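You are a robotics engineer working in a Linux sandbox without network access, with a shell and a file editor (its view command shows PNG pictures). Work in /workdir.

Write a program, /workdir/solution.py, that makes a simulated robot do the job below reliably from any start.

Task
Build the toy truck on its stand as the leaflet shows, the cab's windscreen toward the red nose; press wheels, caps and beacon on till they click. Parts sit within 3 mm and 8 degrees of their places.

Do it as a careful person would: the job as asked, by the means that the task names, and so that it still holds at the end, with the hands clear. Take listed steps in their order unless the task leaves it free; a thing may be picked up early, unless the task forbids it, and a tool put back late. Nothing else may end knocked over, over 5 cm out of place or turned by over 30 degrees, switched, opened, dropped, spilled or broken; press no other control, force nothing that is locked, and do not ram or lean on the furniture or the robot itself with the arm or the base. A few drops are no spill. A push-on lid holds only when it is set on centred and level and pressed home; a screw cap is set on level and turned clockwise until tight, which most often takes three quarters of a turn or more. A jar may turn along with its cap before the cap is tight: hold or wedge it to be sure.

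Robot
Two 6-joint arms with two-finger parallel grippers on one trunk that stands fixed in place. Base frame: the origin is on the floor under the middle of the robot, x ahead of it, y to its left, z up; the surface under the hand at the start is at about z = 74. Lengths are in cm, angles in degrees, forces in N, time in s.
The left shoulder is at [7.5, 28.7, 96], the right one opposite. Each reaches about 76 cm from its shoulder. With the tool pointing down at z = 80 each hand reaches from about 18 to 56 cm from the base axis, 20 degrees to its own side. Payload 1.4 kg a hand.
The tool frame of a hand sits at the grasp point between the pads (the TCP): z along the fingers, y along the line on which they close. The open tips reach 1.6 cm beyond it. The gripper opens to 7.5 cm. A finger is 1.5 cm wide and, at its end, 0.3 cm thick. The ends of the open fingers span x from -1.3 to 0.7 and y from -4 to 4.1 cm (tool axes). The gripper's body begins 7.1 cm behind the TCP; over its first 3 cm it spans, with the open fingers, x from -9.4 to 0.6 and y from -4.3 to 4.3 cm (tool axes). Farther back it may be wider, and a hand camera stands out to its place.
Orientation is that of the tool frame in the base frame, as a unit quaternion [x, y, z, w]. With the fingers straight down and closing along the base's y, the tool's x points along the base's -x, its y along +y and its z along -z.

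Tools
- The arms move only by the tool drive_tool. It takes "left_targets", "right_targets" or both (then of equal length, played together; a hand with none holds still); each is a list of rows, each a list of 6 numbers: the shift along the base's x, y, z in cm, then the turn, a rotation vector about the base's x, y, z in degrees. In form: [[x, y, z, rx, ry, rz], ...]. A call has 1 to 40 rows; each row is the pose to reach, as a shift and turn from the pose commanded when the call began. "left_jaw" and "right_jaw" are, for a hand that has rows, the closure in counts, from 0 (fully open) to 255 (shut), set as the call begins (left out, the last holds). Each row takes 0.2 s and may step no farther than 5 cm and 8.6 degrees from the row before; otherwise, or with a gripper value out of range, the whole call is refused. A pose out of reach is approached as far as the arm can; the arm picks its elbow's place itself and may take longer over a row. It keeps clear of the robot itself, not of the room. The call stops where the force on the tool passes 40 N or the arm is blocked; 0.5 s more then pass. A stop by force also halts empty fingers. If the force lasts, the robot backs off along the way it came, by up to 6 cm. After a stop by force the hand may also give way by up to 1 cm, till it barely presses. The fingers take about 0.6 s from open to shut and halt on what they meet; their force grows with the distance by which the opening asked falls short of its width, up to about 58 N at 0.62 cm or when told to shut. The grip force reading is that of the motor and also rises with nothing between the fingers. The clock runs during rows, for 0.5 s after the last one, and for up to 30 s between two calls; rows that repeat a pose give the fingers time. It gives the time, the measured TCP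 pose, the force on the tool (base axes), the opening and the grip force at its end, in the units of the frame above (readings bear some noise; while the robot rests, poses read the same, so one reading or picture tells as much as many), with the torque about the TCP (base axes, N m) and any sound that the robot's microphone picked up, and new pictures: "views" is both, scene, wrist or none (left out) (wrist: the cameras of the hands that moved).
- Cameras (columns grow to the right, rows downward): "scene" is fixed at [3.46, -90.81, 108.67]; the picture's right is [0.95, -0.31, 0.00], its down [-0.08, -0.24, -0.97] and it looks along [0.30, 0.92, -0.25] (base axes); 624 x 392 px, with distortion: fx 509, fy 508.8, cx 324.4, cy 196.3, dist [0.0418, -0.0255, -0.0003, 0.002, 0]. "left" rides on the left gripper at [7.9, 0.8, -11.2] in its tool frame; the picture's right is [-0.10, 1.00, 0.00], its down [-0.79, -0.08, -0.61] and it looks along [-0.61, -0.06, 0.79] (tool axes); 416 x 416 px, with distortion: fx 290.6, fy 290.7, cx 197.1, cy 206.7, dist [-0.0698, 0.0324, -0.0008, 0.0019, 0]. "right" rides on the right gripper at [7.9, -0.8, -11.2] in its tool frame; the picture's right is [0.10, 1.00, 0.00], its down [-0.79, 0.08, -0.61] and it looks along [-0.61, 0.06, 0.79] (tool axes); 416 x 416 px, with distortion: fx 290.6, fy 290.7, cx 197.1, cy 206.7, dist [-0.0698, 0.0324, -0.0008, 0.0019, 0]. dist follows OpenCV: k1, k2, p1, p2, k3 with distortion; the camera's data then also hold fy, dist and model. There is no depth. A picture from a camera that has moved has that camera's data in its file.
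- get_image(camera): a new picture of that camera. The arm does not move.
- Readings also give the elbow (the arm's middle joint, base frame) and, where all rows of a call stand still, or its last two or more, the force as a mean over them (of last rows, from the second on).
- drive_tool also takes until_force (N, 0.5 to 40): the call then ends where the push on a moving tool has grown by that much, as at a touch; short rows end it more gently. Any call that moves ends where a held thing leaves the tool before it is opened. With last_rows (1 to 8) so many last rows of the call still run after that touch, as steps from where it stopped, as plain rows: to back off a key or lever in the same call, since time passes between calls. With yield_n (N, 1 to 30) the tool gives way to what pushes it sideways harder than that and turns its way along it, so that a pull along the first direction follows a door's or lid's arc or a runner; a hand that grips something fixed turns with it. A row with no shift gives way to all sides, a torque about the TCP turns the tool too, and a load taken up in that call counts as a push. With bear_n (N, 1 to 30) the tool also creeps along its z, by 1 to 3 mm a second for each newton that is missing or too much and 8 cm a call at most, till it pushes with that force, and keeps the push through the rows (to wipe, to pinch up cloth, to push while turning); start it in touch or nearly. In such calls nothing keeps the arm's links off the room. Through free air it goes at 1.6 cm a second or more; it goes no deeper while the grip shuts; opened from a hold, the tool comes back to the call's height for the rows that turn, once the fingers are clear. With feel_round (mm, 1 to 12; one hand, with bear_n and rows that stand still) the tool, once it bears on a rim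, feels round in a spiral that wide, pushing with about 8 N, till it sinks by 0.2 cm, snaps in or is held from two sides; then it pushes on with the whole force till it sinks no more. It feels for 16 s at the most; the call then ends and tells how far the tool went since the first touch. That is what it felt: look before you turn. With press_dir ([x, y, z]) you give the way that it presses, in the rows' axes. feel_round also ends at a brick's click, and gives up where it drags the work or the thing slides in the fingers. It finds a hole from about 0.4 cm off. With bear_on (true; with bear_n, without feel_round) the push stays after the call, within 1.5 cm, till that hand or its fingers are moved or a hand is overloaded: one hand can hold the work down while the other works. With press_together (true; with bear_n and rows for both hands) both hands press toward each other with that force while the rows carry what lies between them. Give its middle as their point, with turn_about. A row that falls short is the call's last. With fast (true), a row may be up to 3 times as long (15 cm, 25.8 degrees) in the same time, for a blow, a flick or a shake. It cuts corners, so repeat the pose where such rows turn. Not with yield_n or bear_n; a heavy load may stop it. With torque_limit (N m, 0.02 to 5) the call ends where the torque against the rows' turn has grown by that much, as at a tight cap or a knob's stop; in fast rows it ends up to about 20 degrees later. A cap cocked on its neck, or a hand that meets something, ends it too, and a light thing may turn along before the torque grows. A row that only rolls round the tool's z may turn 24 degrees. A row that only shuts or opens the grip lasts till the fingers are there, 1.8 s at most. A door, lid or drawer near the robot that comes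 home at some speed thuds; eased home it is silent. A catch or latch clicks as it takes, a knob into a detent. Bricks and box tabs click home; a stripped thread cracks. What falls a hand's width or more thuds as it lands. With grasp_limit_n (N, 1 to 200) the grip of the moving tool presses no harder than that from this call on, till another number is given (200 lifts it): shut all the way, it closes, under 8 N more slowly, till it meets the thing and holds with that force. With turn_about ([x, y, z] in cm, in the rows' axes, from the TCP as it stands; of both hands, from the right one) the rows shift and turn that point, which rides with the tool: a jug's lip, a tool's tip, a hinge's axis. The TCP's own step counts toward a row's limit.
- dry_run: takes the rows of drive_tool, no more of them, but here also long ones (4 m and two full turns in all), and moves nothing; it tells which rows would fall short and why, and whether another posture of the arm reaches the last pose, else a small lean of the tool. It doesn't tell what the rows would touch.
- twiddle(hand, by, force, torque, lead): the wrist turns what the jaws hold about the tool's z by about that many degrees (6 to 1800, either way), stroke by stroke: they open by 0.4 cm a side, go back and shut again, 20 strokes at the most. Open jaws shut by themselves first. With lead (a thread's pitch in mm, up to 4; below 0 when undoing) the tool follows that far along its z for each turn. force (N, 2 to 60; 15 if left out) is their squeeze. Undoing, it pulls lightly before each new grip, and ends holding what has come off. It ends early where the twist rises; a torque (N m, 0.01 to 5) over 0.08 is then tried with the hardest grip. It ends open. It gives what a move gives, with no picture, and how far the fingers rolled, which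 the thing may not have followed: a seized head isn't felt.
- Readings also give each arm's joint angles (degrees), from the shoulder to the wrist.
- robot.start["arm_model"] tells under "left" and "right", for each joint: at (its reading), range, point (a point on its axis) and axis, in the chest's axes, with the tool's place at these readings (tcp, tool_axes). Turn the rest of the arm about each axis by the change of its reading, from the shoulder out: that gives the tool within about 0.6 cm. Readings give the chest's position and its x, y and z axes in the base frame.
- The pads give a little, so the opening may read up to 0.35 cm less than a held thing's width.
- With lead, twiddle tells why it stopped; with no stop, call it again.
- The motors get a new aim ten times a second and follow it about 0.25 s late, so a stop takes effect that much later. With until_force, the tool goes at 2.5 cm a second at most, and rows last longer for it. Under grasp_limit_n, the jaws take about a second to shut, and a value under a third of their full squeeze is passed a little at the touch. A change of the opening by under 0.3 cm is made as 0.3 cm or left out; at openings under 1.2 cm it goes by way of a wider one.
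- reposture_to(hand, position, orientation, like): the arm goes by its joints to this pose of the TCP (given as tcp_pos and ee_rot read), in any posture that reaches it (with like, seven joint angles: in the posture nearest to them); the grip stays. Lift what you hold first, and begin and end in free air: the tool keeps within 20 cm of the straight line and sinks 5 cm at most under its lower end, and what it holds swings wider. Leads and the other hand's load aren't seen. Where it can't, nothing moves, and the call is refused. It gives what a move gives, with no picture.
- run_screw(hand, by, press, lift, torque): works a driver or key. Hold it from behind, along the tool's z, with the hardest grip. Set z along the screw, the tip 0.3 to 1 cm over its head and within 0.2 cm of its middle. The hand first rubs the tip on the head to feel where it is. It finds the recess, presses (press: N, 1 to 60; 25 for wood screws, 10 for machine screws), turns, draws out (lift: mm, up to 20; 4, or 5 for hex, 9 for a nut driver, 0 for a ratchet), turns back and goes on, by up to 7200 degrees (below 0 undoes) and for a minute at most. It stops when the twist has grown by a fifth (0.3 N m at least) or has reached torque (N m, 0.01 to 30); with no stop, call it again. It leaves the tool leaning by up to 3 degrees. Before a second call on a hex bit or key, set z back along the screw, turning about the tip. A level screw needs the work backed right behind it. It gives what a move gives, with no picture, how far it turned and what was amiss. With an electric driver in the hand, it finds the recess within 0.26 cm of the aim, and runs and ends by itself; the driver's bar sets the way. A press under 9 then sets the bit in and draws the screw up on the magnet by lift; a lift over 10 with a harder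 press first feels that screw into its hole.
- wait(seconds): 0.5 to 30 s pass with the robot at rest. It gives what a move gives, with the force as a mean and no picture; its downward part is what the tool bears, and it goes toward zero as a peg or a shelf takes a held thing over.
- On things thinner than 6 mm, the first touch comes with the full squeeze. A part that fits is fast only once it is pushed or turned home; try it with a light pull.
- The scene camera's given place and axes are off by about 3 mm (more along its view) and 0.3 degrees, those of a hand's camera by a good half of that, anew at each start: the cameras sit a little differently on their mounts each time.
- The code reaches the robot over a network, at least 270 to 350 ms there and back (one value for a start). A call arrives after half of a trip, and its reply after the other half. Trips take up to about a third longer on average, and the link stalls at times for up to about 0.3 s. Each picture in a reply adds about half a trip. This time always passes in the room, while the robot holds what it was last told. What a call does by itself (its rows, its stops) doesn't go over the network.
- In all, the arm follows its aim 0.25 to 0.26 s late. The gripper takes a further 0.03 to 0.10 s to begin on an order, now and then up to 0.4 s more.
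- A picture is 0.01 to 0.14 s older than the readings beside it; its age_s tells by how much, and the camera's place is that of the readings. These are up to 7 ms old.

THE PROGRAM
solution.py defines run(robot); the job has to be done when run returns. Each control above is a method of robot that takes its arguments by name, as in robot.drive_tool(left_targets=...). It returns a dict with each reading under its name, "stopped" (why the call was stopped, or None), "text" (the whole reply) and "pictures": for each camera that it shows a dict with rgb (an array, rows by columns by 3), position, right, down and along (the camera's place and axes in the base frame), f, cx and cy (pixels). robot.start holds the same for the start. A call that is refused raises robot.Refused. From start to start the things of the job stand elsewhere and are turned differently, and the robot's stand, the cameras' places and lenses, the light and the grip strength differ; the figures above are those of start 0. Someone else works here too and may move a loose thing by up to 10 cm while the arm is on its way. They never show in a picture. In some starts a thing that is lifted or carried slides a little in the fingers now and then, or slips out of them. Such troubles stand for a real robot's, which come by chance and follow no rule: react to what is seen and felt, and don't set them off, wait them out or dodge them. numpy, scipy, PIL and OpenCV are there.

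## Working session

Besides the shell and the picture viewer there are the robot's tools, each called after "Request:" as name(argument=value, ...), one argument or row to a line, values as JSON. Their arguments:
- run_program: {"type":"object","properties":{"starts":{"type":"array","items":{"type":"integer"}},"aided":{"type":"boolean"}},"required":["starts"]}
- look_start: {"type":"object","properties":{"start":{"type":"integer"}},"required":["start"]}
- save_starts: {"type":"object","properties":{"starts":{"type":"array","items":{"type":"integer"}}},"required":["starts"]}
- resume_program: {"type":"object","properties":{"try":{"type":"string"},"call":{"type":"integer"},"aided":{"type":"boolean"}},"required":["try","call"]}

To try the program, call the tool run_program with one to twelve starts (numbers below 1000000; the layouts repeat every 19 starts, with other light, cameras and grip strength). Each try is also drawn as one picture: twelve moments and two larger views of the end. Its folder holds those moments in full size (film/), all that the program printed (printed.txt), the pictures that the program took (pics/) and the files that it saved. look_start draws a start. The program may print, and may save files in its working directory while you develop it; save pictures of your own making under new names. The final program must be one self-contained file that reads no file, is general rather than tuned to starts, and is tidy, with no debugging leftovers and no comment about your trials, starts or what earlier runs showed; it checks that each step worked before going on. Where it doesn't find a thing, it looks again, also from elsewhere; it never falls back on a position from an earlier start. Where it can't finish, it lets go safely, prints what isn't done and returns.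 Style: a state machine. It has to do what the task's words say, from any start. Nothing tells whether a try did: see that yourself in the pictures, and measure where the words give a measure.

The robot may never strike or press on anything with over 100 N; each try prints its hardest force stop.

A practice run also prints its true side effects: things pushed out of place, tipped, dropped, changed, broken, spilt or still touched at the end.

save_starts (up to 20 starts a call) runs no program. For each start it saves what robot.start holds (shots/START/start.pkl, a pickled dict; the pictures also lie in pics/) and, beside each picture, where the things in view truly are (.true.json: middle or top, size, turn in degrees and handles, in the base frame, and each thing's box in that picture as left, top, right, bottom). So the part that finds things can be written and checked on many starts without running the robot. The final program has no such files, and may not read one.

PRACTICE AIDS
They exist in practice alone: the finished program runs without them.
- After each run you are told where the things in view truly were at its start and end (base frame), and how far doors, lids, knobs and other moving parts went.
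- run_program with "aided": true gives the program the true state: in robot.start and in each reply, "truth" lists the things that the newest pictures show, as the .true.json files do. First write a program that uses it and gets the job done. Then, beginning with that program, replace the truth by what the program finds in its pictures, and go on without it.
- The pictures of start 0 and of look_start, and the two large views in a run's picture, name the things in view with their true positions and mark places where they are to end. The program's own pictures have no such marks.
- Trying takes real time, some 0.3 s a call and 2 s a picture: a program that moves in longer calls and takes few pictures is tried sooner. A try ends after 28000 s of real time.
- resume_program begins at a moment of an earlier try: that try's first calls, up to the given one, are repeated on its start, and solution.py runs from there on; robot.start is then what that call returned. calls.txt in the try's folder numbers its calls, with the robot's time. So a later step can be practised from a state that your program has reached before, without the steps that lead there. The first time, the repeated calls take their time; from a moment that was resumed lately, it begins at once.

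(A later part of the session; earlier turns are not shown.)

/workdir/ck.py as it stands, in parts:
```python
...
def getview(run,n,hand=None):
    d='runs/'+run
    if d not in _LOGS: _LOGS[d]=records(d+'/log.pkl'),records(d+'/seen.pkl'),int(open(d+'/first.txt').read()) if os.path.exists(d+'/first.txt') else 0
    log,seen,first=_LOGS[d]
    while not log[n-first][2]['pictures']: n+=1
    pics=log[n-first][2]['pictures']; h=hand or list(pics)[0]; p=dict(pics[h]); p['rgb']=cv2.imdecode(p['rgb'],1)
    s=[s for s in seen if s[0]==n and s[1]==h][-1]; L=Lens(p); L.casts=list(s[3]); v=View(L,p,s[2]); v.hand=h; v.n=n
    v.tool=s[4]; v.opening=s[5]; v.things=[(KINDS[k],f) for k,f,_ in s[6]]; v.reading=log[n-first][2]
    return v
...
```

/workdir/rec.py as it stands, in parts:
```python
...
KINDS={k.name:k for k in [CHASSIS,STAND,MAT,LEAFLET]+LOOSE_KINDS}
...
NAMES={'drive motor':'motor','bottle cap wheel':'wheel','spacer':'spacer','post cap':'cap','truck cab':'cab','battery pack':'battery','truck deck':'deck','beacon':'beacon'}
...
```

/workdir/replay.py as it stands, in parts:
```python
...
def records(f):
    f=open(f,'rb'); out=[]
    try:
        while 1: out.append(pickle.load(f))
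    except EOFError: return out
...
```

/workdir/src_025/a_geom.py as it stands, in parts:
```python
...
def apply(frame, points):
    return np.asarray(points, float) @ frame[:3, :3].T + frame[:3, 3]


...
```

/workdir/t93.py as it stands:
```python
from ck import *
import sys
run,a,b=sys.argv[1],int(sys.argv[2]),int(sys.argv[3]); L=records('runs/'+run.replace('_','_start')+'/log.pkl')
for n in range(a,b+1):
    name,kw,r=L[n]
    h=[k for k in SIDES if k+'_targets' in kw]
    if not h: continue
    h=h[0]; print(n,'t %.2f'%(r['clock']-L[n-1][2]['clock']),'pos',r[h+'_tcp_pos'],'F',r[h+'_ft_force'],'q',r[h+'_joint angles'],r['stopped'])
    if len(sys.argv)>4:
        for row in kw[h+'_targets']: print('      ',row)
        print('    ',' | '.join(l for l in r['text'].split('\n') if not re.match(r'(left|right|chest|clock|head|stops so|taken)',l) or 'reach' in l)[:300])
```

```bash
cd /workdir && export OMP_NUM_THREADS=1 OPENBLAS_NUM_THREADS=1; ./nn.sh 025_start43 588 645 170; sed -n '/^def stand_shape/,/return/p' src/c_parts.py;  python3 t93.py 025_43 594 611 | cut -c1-110; python3 show.py 025_start43 4 1 - 597 598 600 602 603 606 607 610
```

```text
 I mouth cab #598 off [-0.11 -0. 1.01] ang [1.6 0.2 -0.] F [-0. -1. 0.] w 3.94 
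 I adv #599 off [-0.08 -0. 0.24] ang [1.8 0.3 -0.] F [-2. 3. 3.] w 3.94 
 I in #599 off [-0.08 -0. 0.24] ang [1.8 0.3 -0.] F [-2. 3. 3.] w 3.94 
 I verdict #601 cab False 0.79033655
 I verdict #602 cab False 0.5555896
 SETBACK @602 check: the cab does not sit in its place
study @602 cab right
look_over @603 cab right
search @607 cab right
search @610 cab right
study @612 cab right
 SETBACK @617 study: the cab is not to be seen clearly
look_over @618 cab right
study @622 cab right
 move cab right w 4.6 cost 1.9 z [0.65 0.41 -0.64] [0. 0.64 -0.77] from [44.5 2.1 77.1] to [53.4 -3.4 81.8] seat
 I jaws #627 4.54 6.1 
 I mouth cab #639 off [-0.01 0.04 0.79] ang [-0.1 0.3 -0.1] F [0. -1. -0.] w 4.54 
 I adv #640 off [0.02 0.04 0.3] ang [0.1 0.3 -0.1] F [-0. -0. 2.] w 4.54 
 I adv #641 off [-0.04 0.03 0.8] ang [0.1 0.2 -0.1] F [-1. 1. -2.] w 4.54 
 I mouth cab #644 off [-0.06 0.03 0.69] ang [-0.3 0.1 -0.] F [1. -4. 1.] w 4.54 
 I adv #645 off [-0.12 0.08 0.42] ang [0.2 0.5 0.1] F [1. 0. 4.] w 4.55 
def stand_shape():
    """The rail and the blocks between which the chassis lies loose, in its frame."""
    floor = MAT_LEVEL - CHASSIS_LEVEL
    solids = [box(-10.2, 10.2, -2.15, 2.15, floor, -0.4, 'wood')]
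    for side in (1, -1):
        solids += [box(-1.6, 1.6, side * 4.0, side * 4.8, floor, 0, 'wood'),
                   box(side * 9.4, side * 10.2, -1.2, 1.2, -0.4, 0, 'wood')]
    return Shape(solids, step=0.25)
594 t 2.40 pos [53.31, -3.33, 83.3] F [-1.3, -1.0, -1.2] q [29.8, 71.5, 0.0, 24.8, 69.3, 98.5, 28.5] None
595 t 2.50 pos [52.92, -3.54, 83.43] F [-6.9, -4.5, 0.2] q [30.1, 65.9, 0.0, 35.6, 63.3, 99.4, 28.5] None
596 t 2.40 pos [53.22, -3.3, 83.45] F [2.8, 1.7, -0.4] q [29.9, 71.4, 0.0, 24.7, 69.6, 98.7, 28.7] None
597 t 2.40 pos [52.69, -3.6, 83.0] F [-4.1, -3.0, 0.0] q [30.0, 67.2, 0.0, 33.9, 64.8, 99.0, 28.7] None
598 t 2.40 pos [52.87, -3.46, 83.29] F [-0.9, 0.0, 0.5] q [30.1, 66.9, 0.0, 34.0, 64.4, 99.0, 28.7] None
599 t 2.40 pos [52.77, -3.54, 82.48] F [3.3, 1.6, 3.2] q [30.1, 65.2, 0.0, 39.1, 60.7, 99.2, 28.7] None
600 t 2.20 pos [52.61, -3.62, 82.04] F [3.6, 2.9, 0.3] q [30.1, 66.0, 0.0, 38.6, 61.2, 99.2, 28.7] None
601 t 2.30 pos [52.72, -3.51, 85.2] F [-3.8, -2.3, -0.8] q [30.1, 62.1, 0.0, 39.2, 62.2, 99.1, 28.7] None
602 t 8.10 pos [49.7, -5.93, 88.48] F [2.9, 3.2, 0.2] q [34.6, 34.7, 0.0, 85.0, 38.6, 92.3, -83.9] None
603 t 4.20 pos [49.25, -0.73, 85.67] F [-2.3, -4.4, 0.4] q [50.3, 66.4, 0.0, 47.6, 62.0, 135.3, -62.5] None
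604 t 4.10 pos [49.68, 3.93, 83.74] F [1.6, 1.8, -0.6] q [45.5, 51.0, 0.0, 69.9, 37.7, 100.5, -87.7] None
605 t 4.50 pos [49.55, -1.11, 83.5] F [-2.3, -3.7, -0.2] q [48.0, 58.7, 0.0, 63.0, 47.0, 125.8, -68.7] None
606 t 4.40 pos [49.19, 4.71, 83.51] F [2.6, 3.2, -0.9] q [49.5, 55.0, 0.0, 66.2, 38.9, 112.3, -83.6] None
607 t 3.50 pos [49.72, -3.19, 84.0] F [2.8, 3.5, -1.5] q [40.9, 44.6, 0.0, 81.0, 34.8, 104.7, -78.8] None
608 t 4.70 pos [46.28, -17.6, 86.1] F [2.2, 1.7, -0.2] q [32.3, 29.7, 0.0, 104.1, 31.8, 116.0, -71.3] None
609 t 4.00 pos [51.53, -17.82, 83.94] F [1.4, 1.1, -0.2] q [19.5, 64.1, 0.0, 39.2, 80.1, 90.6, -54.3] None
610 t 5.60 pos [48.35, -16.36, 81.74] F [0.5, -0.8, 1.7] q [36.3, 45.0, 0.0, 97.6, 33.7, 130.4, -99.6] None
611 t 3.20 pos [47.53, -4.03, 85.39] F [-0.8, -1.0, -1.0] q [45.1, 43.3, 0.0, 83.2, 37.7, 116.1, -73.5] None
```

View /workdir/v/a.png

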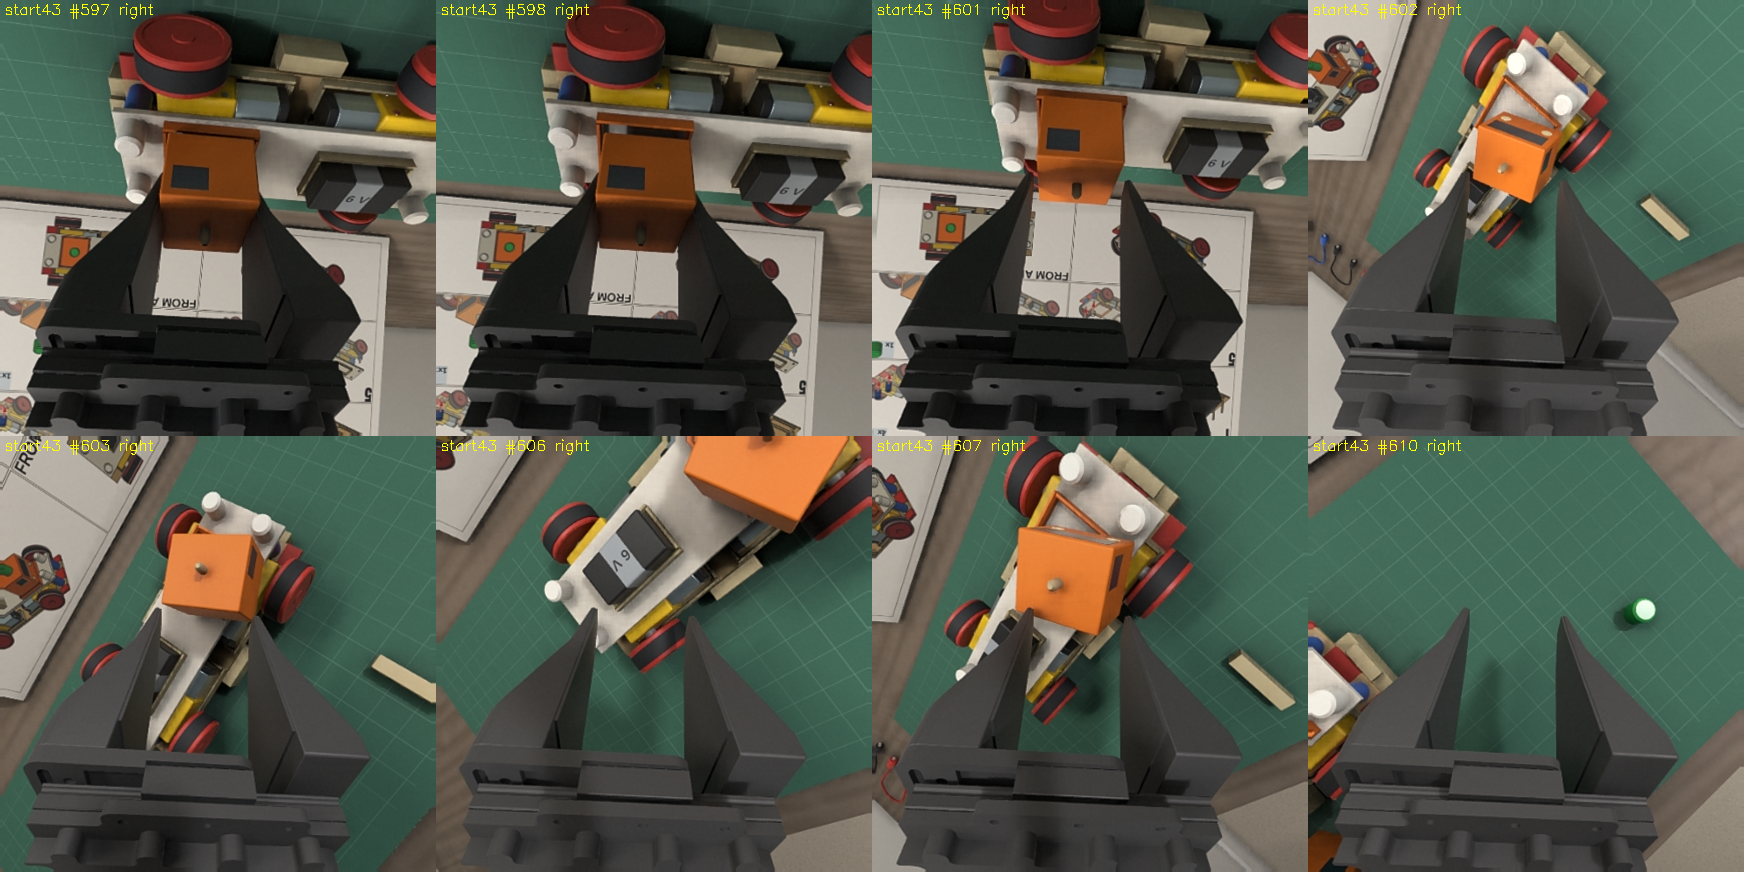

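```bash
cd /workdir && export OMP_NUM_THREADS=1 OPENBLAS_NUM_THREADS=1; cat > t101.py <<'E'
from ck import *
import sys
run=sys.argv[1].replace('_','_start'); L=records('runs/'+run+'/log.pkl'); S={s[0]:s for s in records('runs/'+run+'/seen.pkl')}; kind=sys.argv[2]
def things(r):
    tr=r.get('truth') or []; return tr.get('things',[]) if isinstance(tr,dict) else tr
for n in range(int(sys.argv[3]),int(sys.argv[4])+1):
    if n not in S: continue
    s=S[n]; print(n,'tool',s[4][:3,3].round(2),'z',s[4][:3,2].round(2),'w',s[5],'est',[apply(f,KINDS[k].shape.middle).round(2) for k,f,_ in s[6] if k==kind],'true',[(x['centre'],x.get('yaw_deg',x.get('turn')),x.get('size')) for x in things(L[n][2]) if NAMES.get(x['name'])==kind])
E
python3 t101.py 025_43 cab 594 612; cat src/h_room.py
```

```text
594 tool [52.88 -3.2  83.26] z [ 0.32  0.01 -0.95] w 3.94 est [array([53.45, -3.18, 82.82])] true [([53.0, -3.0, 83.1], None, [4.0, 4.6, 4.4])]
595 tool [52.55 -3.51 83.23] z [ 0.33  0.   -0.94] w 3.94 est [array([53.12, -3.49, 82.79])] true [([52.7, -3.3, 83.1], None, [4.0, 4.6, 4.4])]
596 tool [53.1  -2.98 83.76] z [ 0.33  0.02 -0.94] w 3.94 est [array([53.67, -2.96, 83.32])] true [([53.1, -2.8, 83.5], None, [4.0, 4.6, 4.4])]
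597 tool [52.54 -3.35 83.11] z [ 0.33  0.01 -0.95] w 3.94 est [array([53.11, -3.33, 82.68])] true [([52.7, -3.1, 82.9], None, [4.0, 4.6, 4.4])]
598 tool [52.74 -3.23 83.43] z [ 0.34  0.01 -0.94] w 3.94 est [array([53.32, -3.21, 83.  ])] true [([52.9, -3.0, 83.2], None, [4.0, 4.6, 4.4])]
599 tool [52.7  -3.3  82.66] z [ 0.35  0.02 -0.94] w 3.94 est [array([53.28, -3.28, 82.23])] true [([52.9, -3.0, 82.5], None, [4.0, 4.6, 4.4])]
601 tool [52.61 -3.32 85.31] z [ 0.36  0.03 -0.93] w 4.54 est [array([53.37, -3.35, 82.03])] true [([53.0, -3.1, 82.3], None, [4.0, 4.6, 4.4])]
602 tool [49.61 -5.4  89.05] z [ 0.37  0.2  -0.9 ] w 4.54 est [array([53.35, -3.35, 82.03])] true [([51.4, -2.7, 82.6], None, [4.0, 4.6, 4.4])]
603 tool [48.75 -0.24 85.48] z [ 0.6  -0.38 -0.7 ] w 4.54 est [] true [([51.4, -2.7, 82.6], None, [4.0, 4.6, 4.4])]
604 tool [49.24  4.8  84.15] z [ 0.42  0.17 -0.89] w 4.54 est [] true [([51.4, -2.7, 82.6], None, [4.0, 4.6, 4.4])]
605 tool [49.2  -0.56 83.52] z [ 0.57 -0.24 -0.79] w 4.54 est [] true [([51.4, -2.7, 82.6], None, [4.0, 4.6, 4.4])]
606 tool [48.82  5.38 83.77] z [ 0.52  0.03 -0.85] w 4.54 est [] true [([51.4, -2.7, 82.6], None, [4.0, 4.6, 4.4])]
607 tool [49.44 -2.42 84.39] z [ 0.45  0.06 -0.89] w 4.54 est [] true [([51.7, -3.3, 82.6], None, [4.0, 4.6, 4.4])]
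608 tool [ 46.07 -16.98  86.42] z [ 0.46 -0.22 -0.86] w 4.54 est [] true [([50.6, -3.9, 82.6], None, [4.0, 4.6, 4.4])]
609 tool [ 51.54 -17.51  83.75] z [ 0.   -0.01 -1.  ] w 4.54 est [] true [([50.6, -3.9, 82.6], None, [4.0, 4.6, 4.4])]
610 tool [ 48.01 -15.96  81.85] z [ 0.46 -0.46 -0.76] w 4.54 est [] true [([44.1, 2.2, 77.1], None, [4.0, 4.6, 4.4])]
611 tool [47.24 -3.42 85.57] z [ 0.52 -0.1  -0.85] w 4.54 est [] true [([44.1, 2.2, 77.1], None, [4.0, 4.6, 4.4])]
612 tool [49.93 -7.29 85.07] z [ 0.3   0.29 -0.91] w 4.54 est [] true [([44.1, 2.2, 77.1], None, [4.0, 4.6, 4.4])]

# ---------------------------------------------------------------- keeping clear

OPEN = 7.5
CRUISE = MAT_LEVEL + 5.5
HIGH_JOINTS = np.array([0, 0, 95, 75, 90, 0]) * DEG
REST_JOINTS = np.array([-35, -5, 98, 77, 90, 0]) * DEG
DECK_RESTS = Shape([box(-7, 7, -2, 2, -1.4, -0.45, 'any')], step=0.5)


def arm_balls(side, joints):
    """Balls (x, y, z, radius) that cover an arm from its shoulder to its fingertips."""
    points, _, tool = arm_chain(side, joints)
    knee = points[2] + (points[3] - points[2]) * 0.2
    stretches = [(points[1], points[2], 5.0, 6), (knee, points[3], 5.0, 6), (points[3], points[4], 4.0, 3)]
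    balls = [np.c_[np.linspace(a, b, count), np.full(count, radius)] for a, b, radius, count in stretches]
    hand = np.array([[-4.4, 0, -13, 3.5], [-4.4, 0, -8, 5], [-6.5, 3.5, -6.5, 3.3], [-6.5, -3.5, -6.5, 3.3],
                     [-1.5, 3.5, -6, 3.3], [-1.5, -3.5, -6, 3.3], [-1.2, 2, -1.5, 3], [-1.2, -2, -1.5, 3],
                     [3, 0, -13, 2], [8.5, 0, -12.3, 2.8]])
    return np.concatenate(balls + [np.c_[apply(tool, hand[:, :3]), hand[:, 3]]])


def ball_gap(some, others):
    return (np.linalg.norm(some[:, None, :3] - others[:, :3], axis=2) - some[:, 3:] - others[:, 3]).min()


class Room:
    """What one hand must keep clear of, as things now lie; alone, with the other arm taken to be at rest."""

    FAR = 1.5

    def __init__(self, scene, hand, without=(), alone=False):
        self.scene, self.hand, self.side = scene, hand, SIDES[hand]
        self.items = [(PLATFORM, np.eye(4))]
        self.walls = list(self.items)
        for thing in scene.things:
            if thing not in without and scene.holder(thing) != hand:
                self.items.append((thing.shape, scene.frame(thing)))
        if scene.mat:
            self.items.append((DECK_RESTS, scene.frame(scene.mat) @ ON_RESTS))
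        if scene.leaflet:
            self.walls.append((LEAFLET.shape, scene.frame(scene.leaflet)))
        elif scene.chassis:
            self.walls += [(LEAFLET.shape, scene.frame(scene.chassis) @ pose((x, 13, -3))) for x in (-8, 8)]
            self.items += self.walls[1:]
        self.backs = [inverse(frame) for _, frame in self.items]
        self.middles = np.array([apply(frame, shape.middle) for shape, frame in self.items])
        self.radii = np.array([shape.radius for shape, _ in self.items])
        self.cloud = np.concatenate([apply(frame, shape.cloud) for shape, frame in self.items])
        other = 'left' if hand == 'right' else 'right'
        self.other_arm = arm_balls(-self.side, REST_JOINTS if alone else scene.belief.joints[other])
        self.apart = min(5.5, ball_gap(arm_balls(self.side, scene.belief.joints[hand]), self.other_arm) - 0.3)

    def gap(self, shape, frame, floor=True):
        """The distance, up to FAR, between a shape at this pose and all things, the table among them."""
        points = apply(frame, shape.cloud)
        gap = min(self.FAR, points[:, 2].min() - TABLE_LEVEL) if floor else self.FAR
        near = np.linalg.norm(self.middles - apply(frame, shape.middle), axis=1) < self.radii + shape.radius + gap
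        for index in np.flatnonzero(near):
            other = self.items[index][0]
            local = other.near(apply(self.backs[index], points), gap)
            if len(local):
                gap = min(gap, other.distance(local).min())
            if gap < -0.2:
                return gap
        local = shape.near(apply(inverse(frame), self.cloud), gap)
        return min(gap, shape.distance(local).min()) if len(local) else gap

    def arm_fits(self, joints, spare=1.5):
        """Whether the arm's links are clear of the table, the leaflet, the robot and the other arm."""
        balls = arm_balls(self.side, joints)
        links = balls[6:15]
        if (links[:, 2] - links[:, 3]).min() < MAT_LEVEL + 3:
            return False
        if any((shape.distance(apply(inverse(frame), links[:, :3])) < links[:, 3]).any() for shape, frame in self.walls):
            return False
        mount = [[*(SHOULDER * [1, self.side, 1] + up * EZ), 6.5] for up in (-8, -4, 0, 3)]
        return (ball_gap(balls, self.other_arm) > self.apart + spare
                and ball_gap(balls[15:], np.r_[mount, balls[:5]]) > 0.25 + spare / 2)

    def in_view(self, tool, point):
        """Whether neither the robot nor the leaflet stands between the hand's camera and a point."""
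        eye = apply(tool, self.scene.mounts[self.hand][:3, 3])
        return not any(shape.hides(apply(inverse(frame), eye), apply(inverse(frame), [point]), 0.7, 3)[0]
                       for shape, frame in self.walls)

    def hand_gap(self, tool, opening, load=None):
        """The least distance of the hand, and of a load (shape, pose in the tool), from all things."""
        gap = self.gap(hand_shape(self.side, round(opening, 1)), tool)
        return min(gap, self.gap(load[0], tool @ load[1])) if load and gap > 0 else gap

    def lowest(self, tool, opening, load):
        points = apply(tool, hand_shape(self.side, round(opening, 1)).corners)
        return min(points[:, 2].min(), apply(tool @ load[1], load[0].corners)[:, 2].min() if load else np.inf)

    def route(self, start, end, opening, load=None, margin=1.0):
        """Joint readings that lead from start to end clear of everything, or None.

        Far from both ends the way runs higher than any part that may lie unseen on the mat.
        """
        belief = self.scene.belief
        ends = belief.tool_at(self.hand, np.array([start, end]))
        slack = np.array([min(self.hand_gap(tool, opening, load), margin) - 0.2 for tool in ends])
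        lows = np.array([self.lowest(tool, opening, load) for tool in ends])

        def clear(a, b):
            path = between(self.side, a, b, 1.5, 5 * DEG)
            tools = belief.tool_at(self.hand, path)
            for index in np.argsort(np.arange(len(path)) % 4):
                away = tools[index, :3, 3] - ends[:, :3, 3]
                needed = min(margin, *(slack + 0.15 * (np.linalg.norm(away, axis=1) - 3.5).clip(0)))
                height = min(CRUISE - 1, *(lows - 0.7 + 0.6 * np.linalg.norm(away[:, :2], axis=1)))
                if (self.lowest(tools[index], opening, load) < height or not self.arm_fits(path[index], 0)
                        or self.hand_gap(tools[index], opening, load) < needed):
                    return False
            return True

        def raised(joints, level):
            """A stop straight above these joint readings, with the hand's lowest point at a level."""
            tool = belief.tool_at(self.hand, joints)
            height = level - self.lowest(tool, opening, load)
            stop = belief.joints_near(self.hand, shifted(tool, height * EZ))
            return stop if height > 0.1 and joint_room(stop) > 0 else joints

        def arch(low, high, via=None):
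            """Stops over both ends, and between them so that the way does not sag."""
            levels = np.maximum(lows, CRUISE) + [low, high]
            first, last = raised(start, levels[0]), raised(end, levels[1])
            shares = (0.25, 0.5, 0.75) if np.linalg.norm(last - first) > 30 * DEG else ()
            middle = [raised(first + share * (last - first), np.interp(share, [0, 1], levels)) for share in shares]
            return [first, *(middle if via is None else [via]), last]

        def detours():
            yield []
            for low, high in ((0, 0), (3, 0), (0, 3), (3, 3), (7, 3), (3, 7), (7, 7), (12, 12)):
                yield arch(low, high)
            for height in (3, 8, 14):
                yield arch(height, height, HIGH_JOINTS)
            chance = np.random.default_rng(0)
            for _ in range(25):
                via = (start + end) / 2 + chance.normal(size=6) * [0.4, 0.3, 0.4, 0.4, 0.4, 0.6] - [0, 0.3, 0, 0, 0, 0]
                if joint_room(via) > 0:
                    yield arch(4, 4, via)

        for detour in detours():
            legs = [(a, b) for a, b in zip([start] + detour, detour + [end]) if a is not b]
            if all(clear(a, b) for a, b in legs):
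                path = np.concatenate([[start]] + [between(self.side, a, b, 4.0, 7.5 * DEG) for a, b in legs])
                return eased(self.side, path)
        return None


class Relief:
    """The height of everything in a room over a grid on the floor."""

    CELL, CORNER, SIZE = 0.2, np.array([0.0, -75.0]), np.array([475, 750])

    def __init__(self, room):
        self.heights = np.full(self.SIZE, TABLE_LEVEL, np.float32)
        for shape, frame in room.items:
            for solid in shape.solids:
                corners = apply(frame, solid.corners)
                low, high = self.cells(corners.min(axis=0) - 0.3), self.cells(corners.max(axis=0) + 0.3) + 1
                window = slice(low[0], high[0]), slice(low[1], high[1])
                x, y = self.CORNER[:, None, None] + self.CELL * np.mgrid[window]
                self.heights[window] = np.maximum(self.heights[window], solid.top(frame, x, y, 0.05))

    def cells(self, points):
        return np.clip((points[..., :2] - self.CORNER) / self.CELL + 0.5, 0, self.SIZE - 1).astype(int)

    def above(self, points):
        """How high each point is over what lies under it."""
        cells = self.cells(points)
        return points[..., 2] - self.heights[cells[..., 0], cells[..., 1]]


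def eased(side, path):
    """The steps of a path after its first point, made shorter near its end and held at its sharp turns."""
    points = arm_chain(side, path)[2][:, :3, 3]
    steps, result = np.diff(points, axis=0), []
    for index, step in enumerate(steps):
        if index and min(np.linalg.norm(steps[index - 1:index + 1], axis=1)) > 0.7 and angle_between(steps[index - 1], step) > 45 * DEG:
            result.append(path[index])
        near = np.linalg.norm(points[index + 1] - points[-1]) < 3
        result += list(between(side, path[index], path[index + 1], 1.5, 4 * DEG)) if near else [path[index + 1]]
    return np.array(result)


def between(side, start, end, shift, angle):
    """Even steps of the joints from start to end, in none of which the tool goes farther than this."""
    tools = arm_chain(side, np.linspace(start, end, 9))[2]
    shifts = np.linalg.norm(np.diff(tools[:, :3, 3], axis=0), axis=1)
    angles = np.arccos(np.clip(((tools[1:, :3, :3] * tools[:-1, :3, :3]).sum(axis=(1, 2)) - 1) / 2, -1, 1))
    count = int(np.ceil(8 * max(shifts.max() / shift, angles.max() / angle, 1e-6)))
    return np.linspace(start, end, count + 1)[1:]
```

```bash
cd /workdir && ls && wc -l src/*.py && cat build.py && cat p.sh
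```

```text
ba.pkl
ba.py
build.py
c1.py
cal0.pkl
cams0.pkl
capset.pkl
ck.py
dev.py
dry.py
e1.py
e2.py
e3.py
e4.py
e5.py
ed.py
ends.pkl
ends2.pkl
g1.py
geo.py
kin.py
lags.npy
last.py
m2.py
m3.py
mont.py
nn.sh
p.sh
pics
rec.py
replay.py
runs
sheet.py
shots
show.py
solution.py
src
src_019
src_020
src_021
src_023
src_025
src_bak1
src_bak2
src_bak3
start0
sv.py
t1.py
t10.py
t100.py
t101.py
t11.py
t12.py
t13.py
t14.py
t15.py
t16.py
t17.py
t18.py
t19.py
t2.py
t20.py
t21.py
t22.py
t23.py
t24.py
t25.py
t26.py
t27.py
t28.py
t29.py
t3.py
t30.py
t31.py
t32.py
t33.py
t34.py
t35.py
t36.py
t37.py
t38.py
t39.py
t4.py
t40.py
t41.py
t42.py
t43.py
t44.py
t45.py
t46.py
t47.py
t48.py
t49.py
t5.py
t50.py
t51.py
t52.py
t53.py
t54.py
t55.py
t56.py
t57.py
t58.py
t59.py
t6.py
t60.py
t61.py
t62.py
t63.py
t64.py
t65.py
t66.py
t67.py
t68.py
t69.py
t7.py
t70.py
t71.py
t72.py
t73.py
t74.py
t75.py
t76.py
t77.py
t78.py
t79.py
t8.py
t80.py
t81.py
t82.py
t83.py
t84.py
t85.py
t86.py
t87.py
t88.py
t89.py
t9.py
t90.py
t91.py
t92.py
t93.py
t94.py
t95.py
t96.py
t97.py
t98.py
t99.py
tab.py
te.py
v
xlib.py
   110 src/a_geom.py
   151 src/b_shapes.py
   203 src/c_parts.py
   396 src/d_vision.py
    81 src/e_arm.py
   173 src/f_belief.py
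   592 src/g_scene.py
   195 src/h_room.py
   242 src/i_hand.py
   383 src/j_plan.py
   577 src/k_job.py
  3103 total
import glob,sys
src=''.join(open(f).read() for f in sorted(glob.glob('/workdir/src/*.py')))
for extra in sys.argv[1:]: src+='\n\n'+open(extra).read()
open('/workdir/solution.py','w').write(src); compile(src,'solution.py','exec'); print(len(src.splitlines()),'lines')
#!/bin/bash
cd /workdir; { echo "from ed import *"; cat; } > /tmp/p.py; PYTHONPATH=.:$PYTHONPATH python3 /tmp/p.py 2>&1 | tail -3 | cut -c1-300
```

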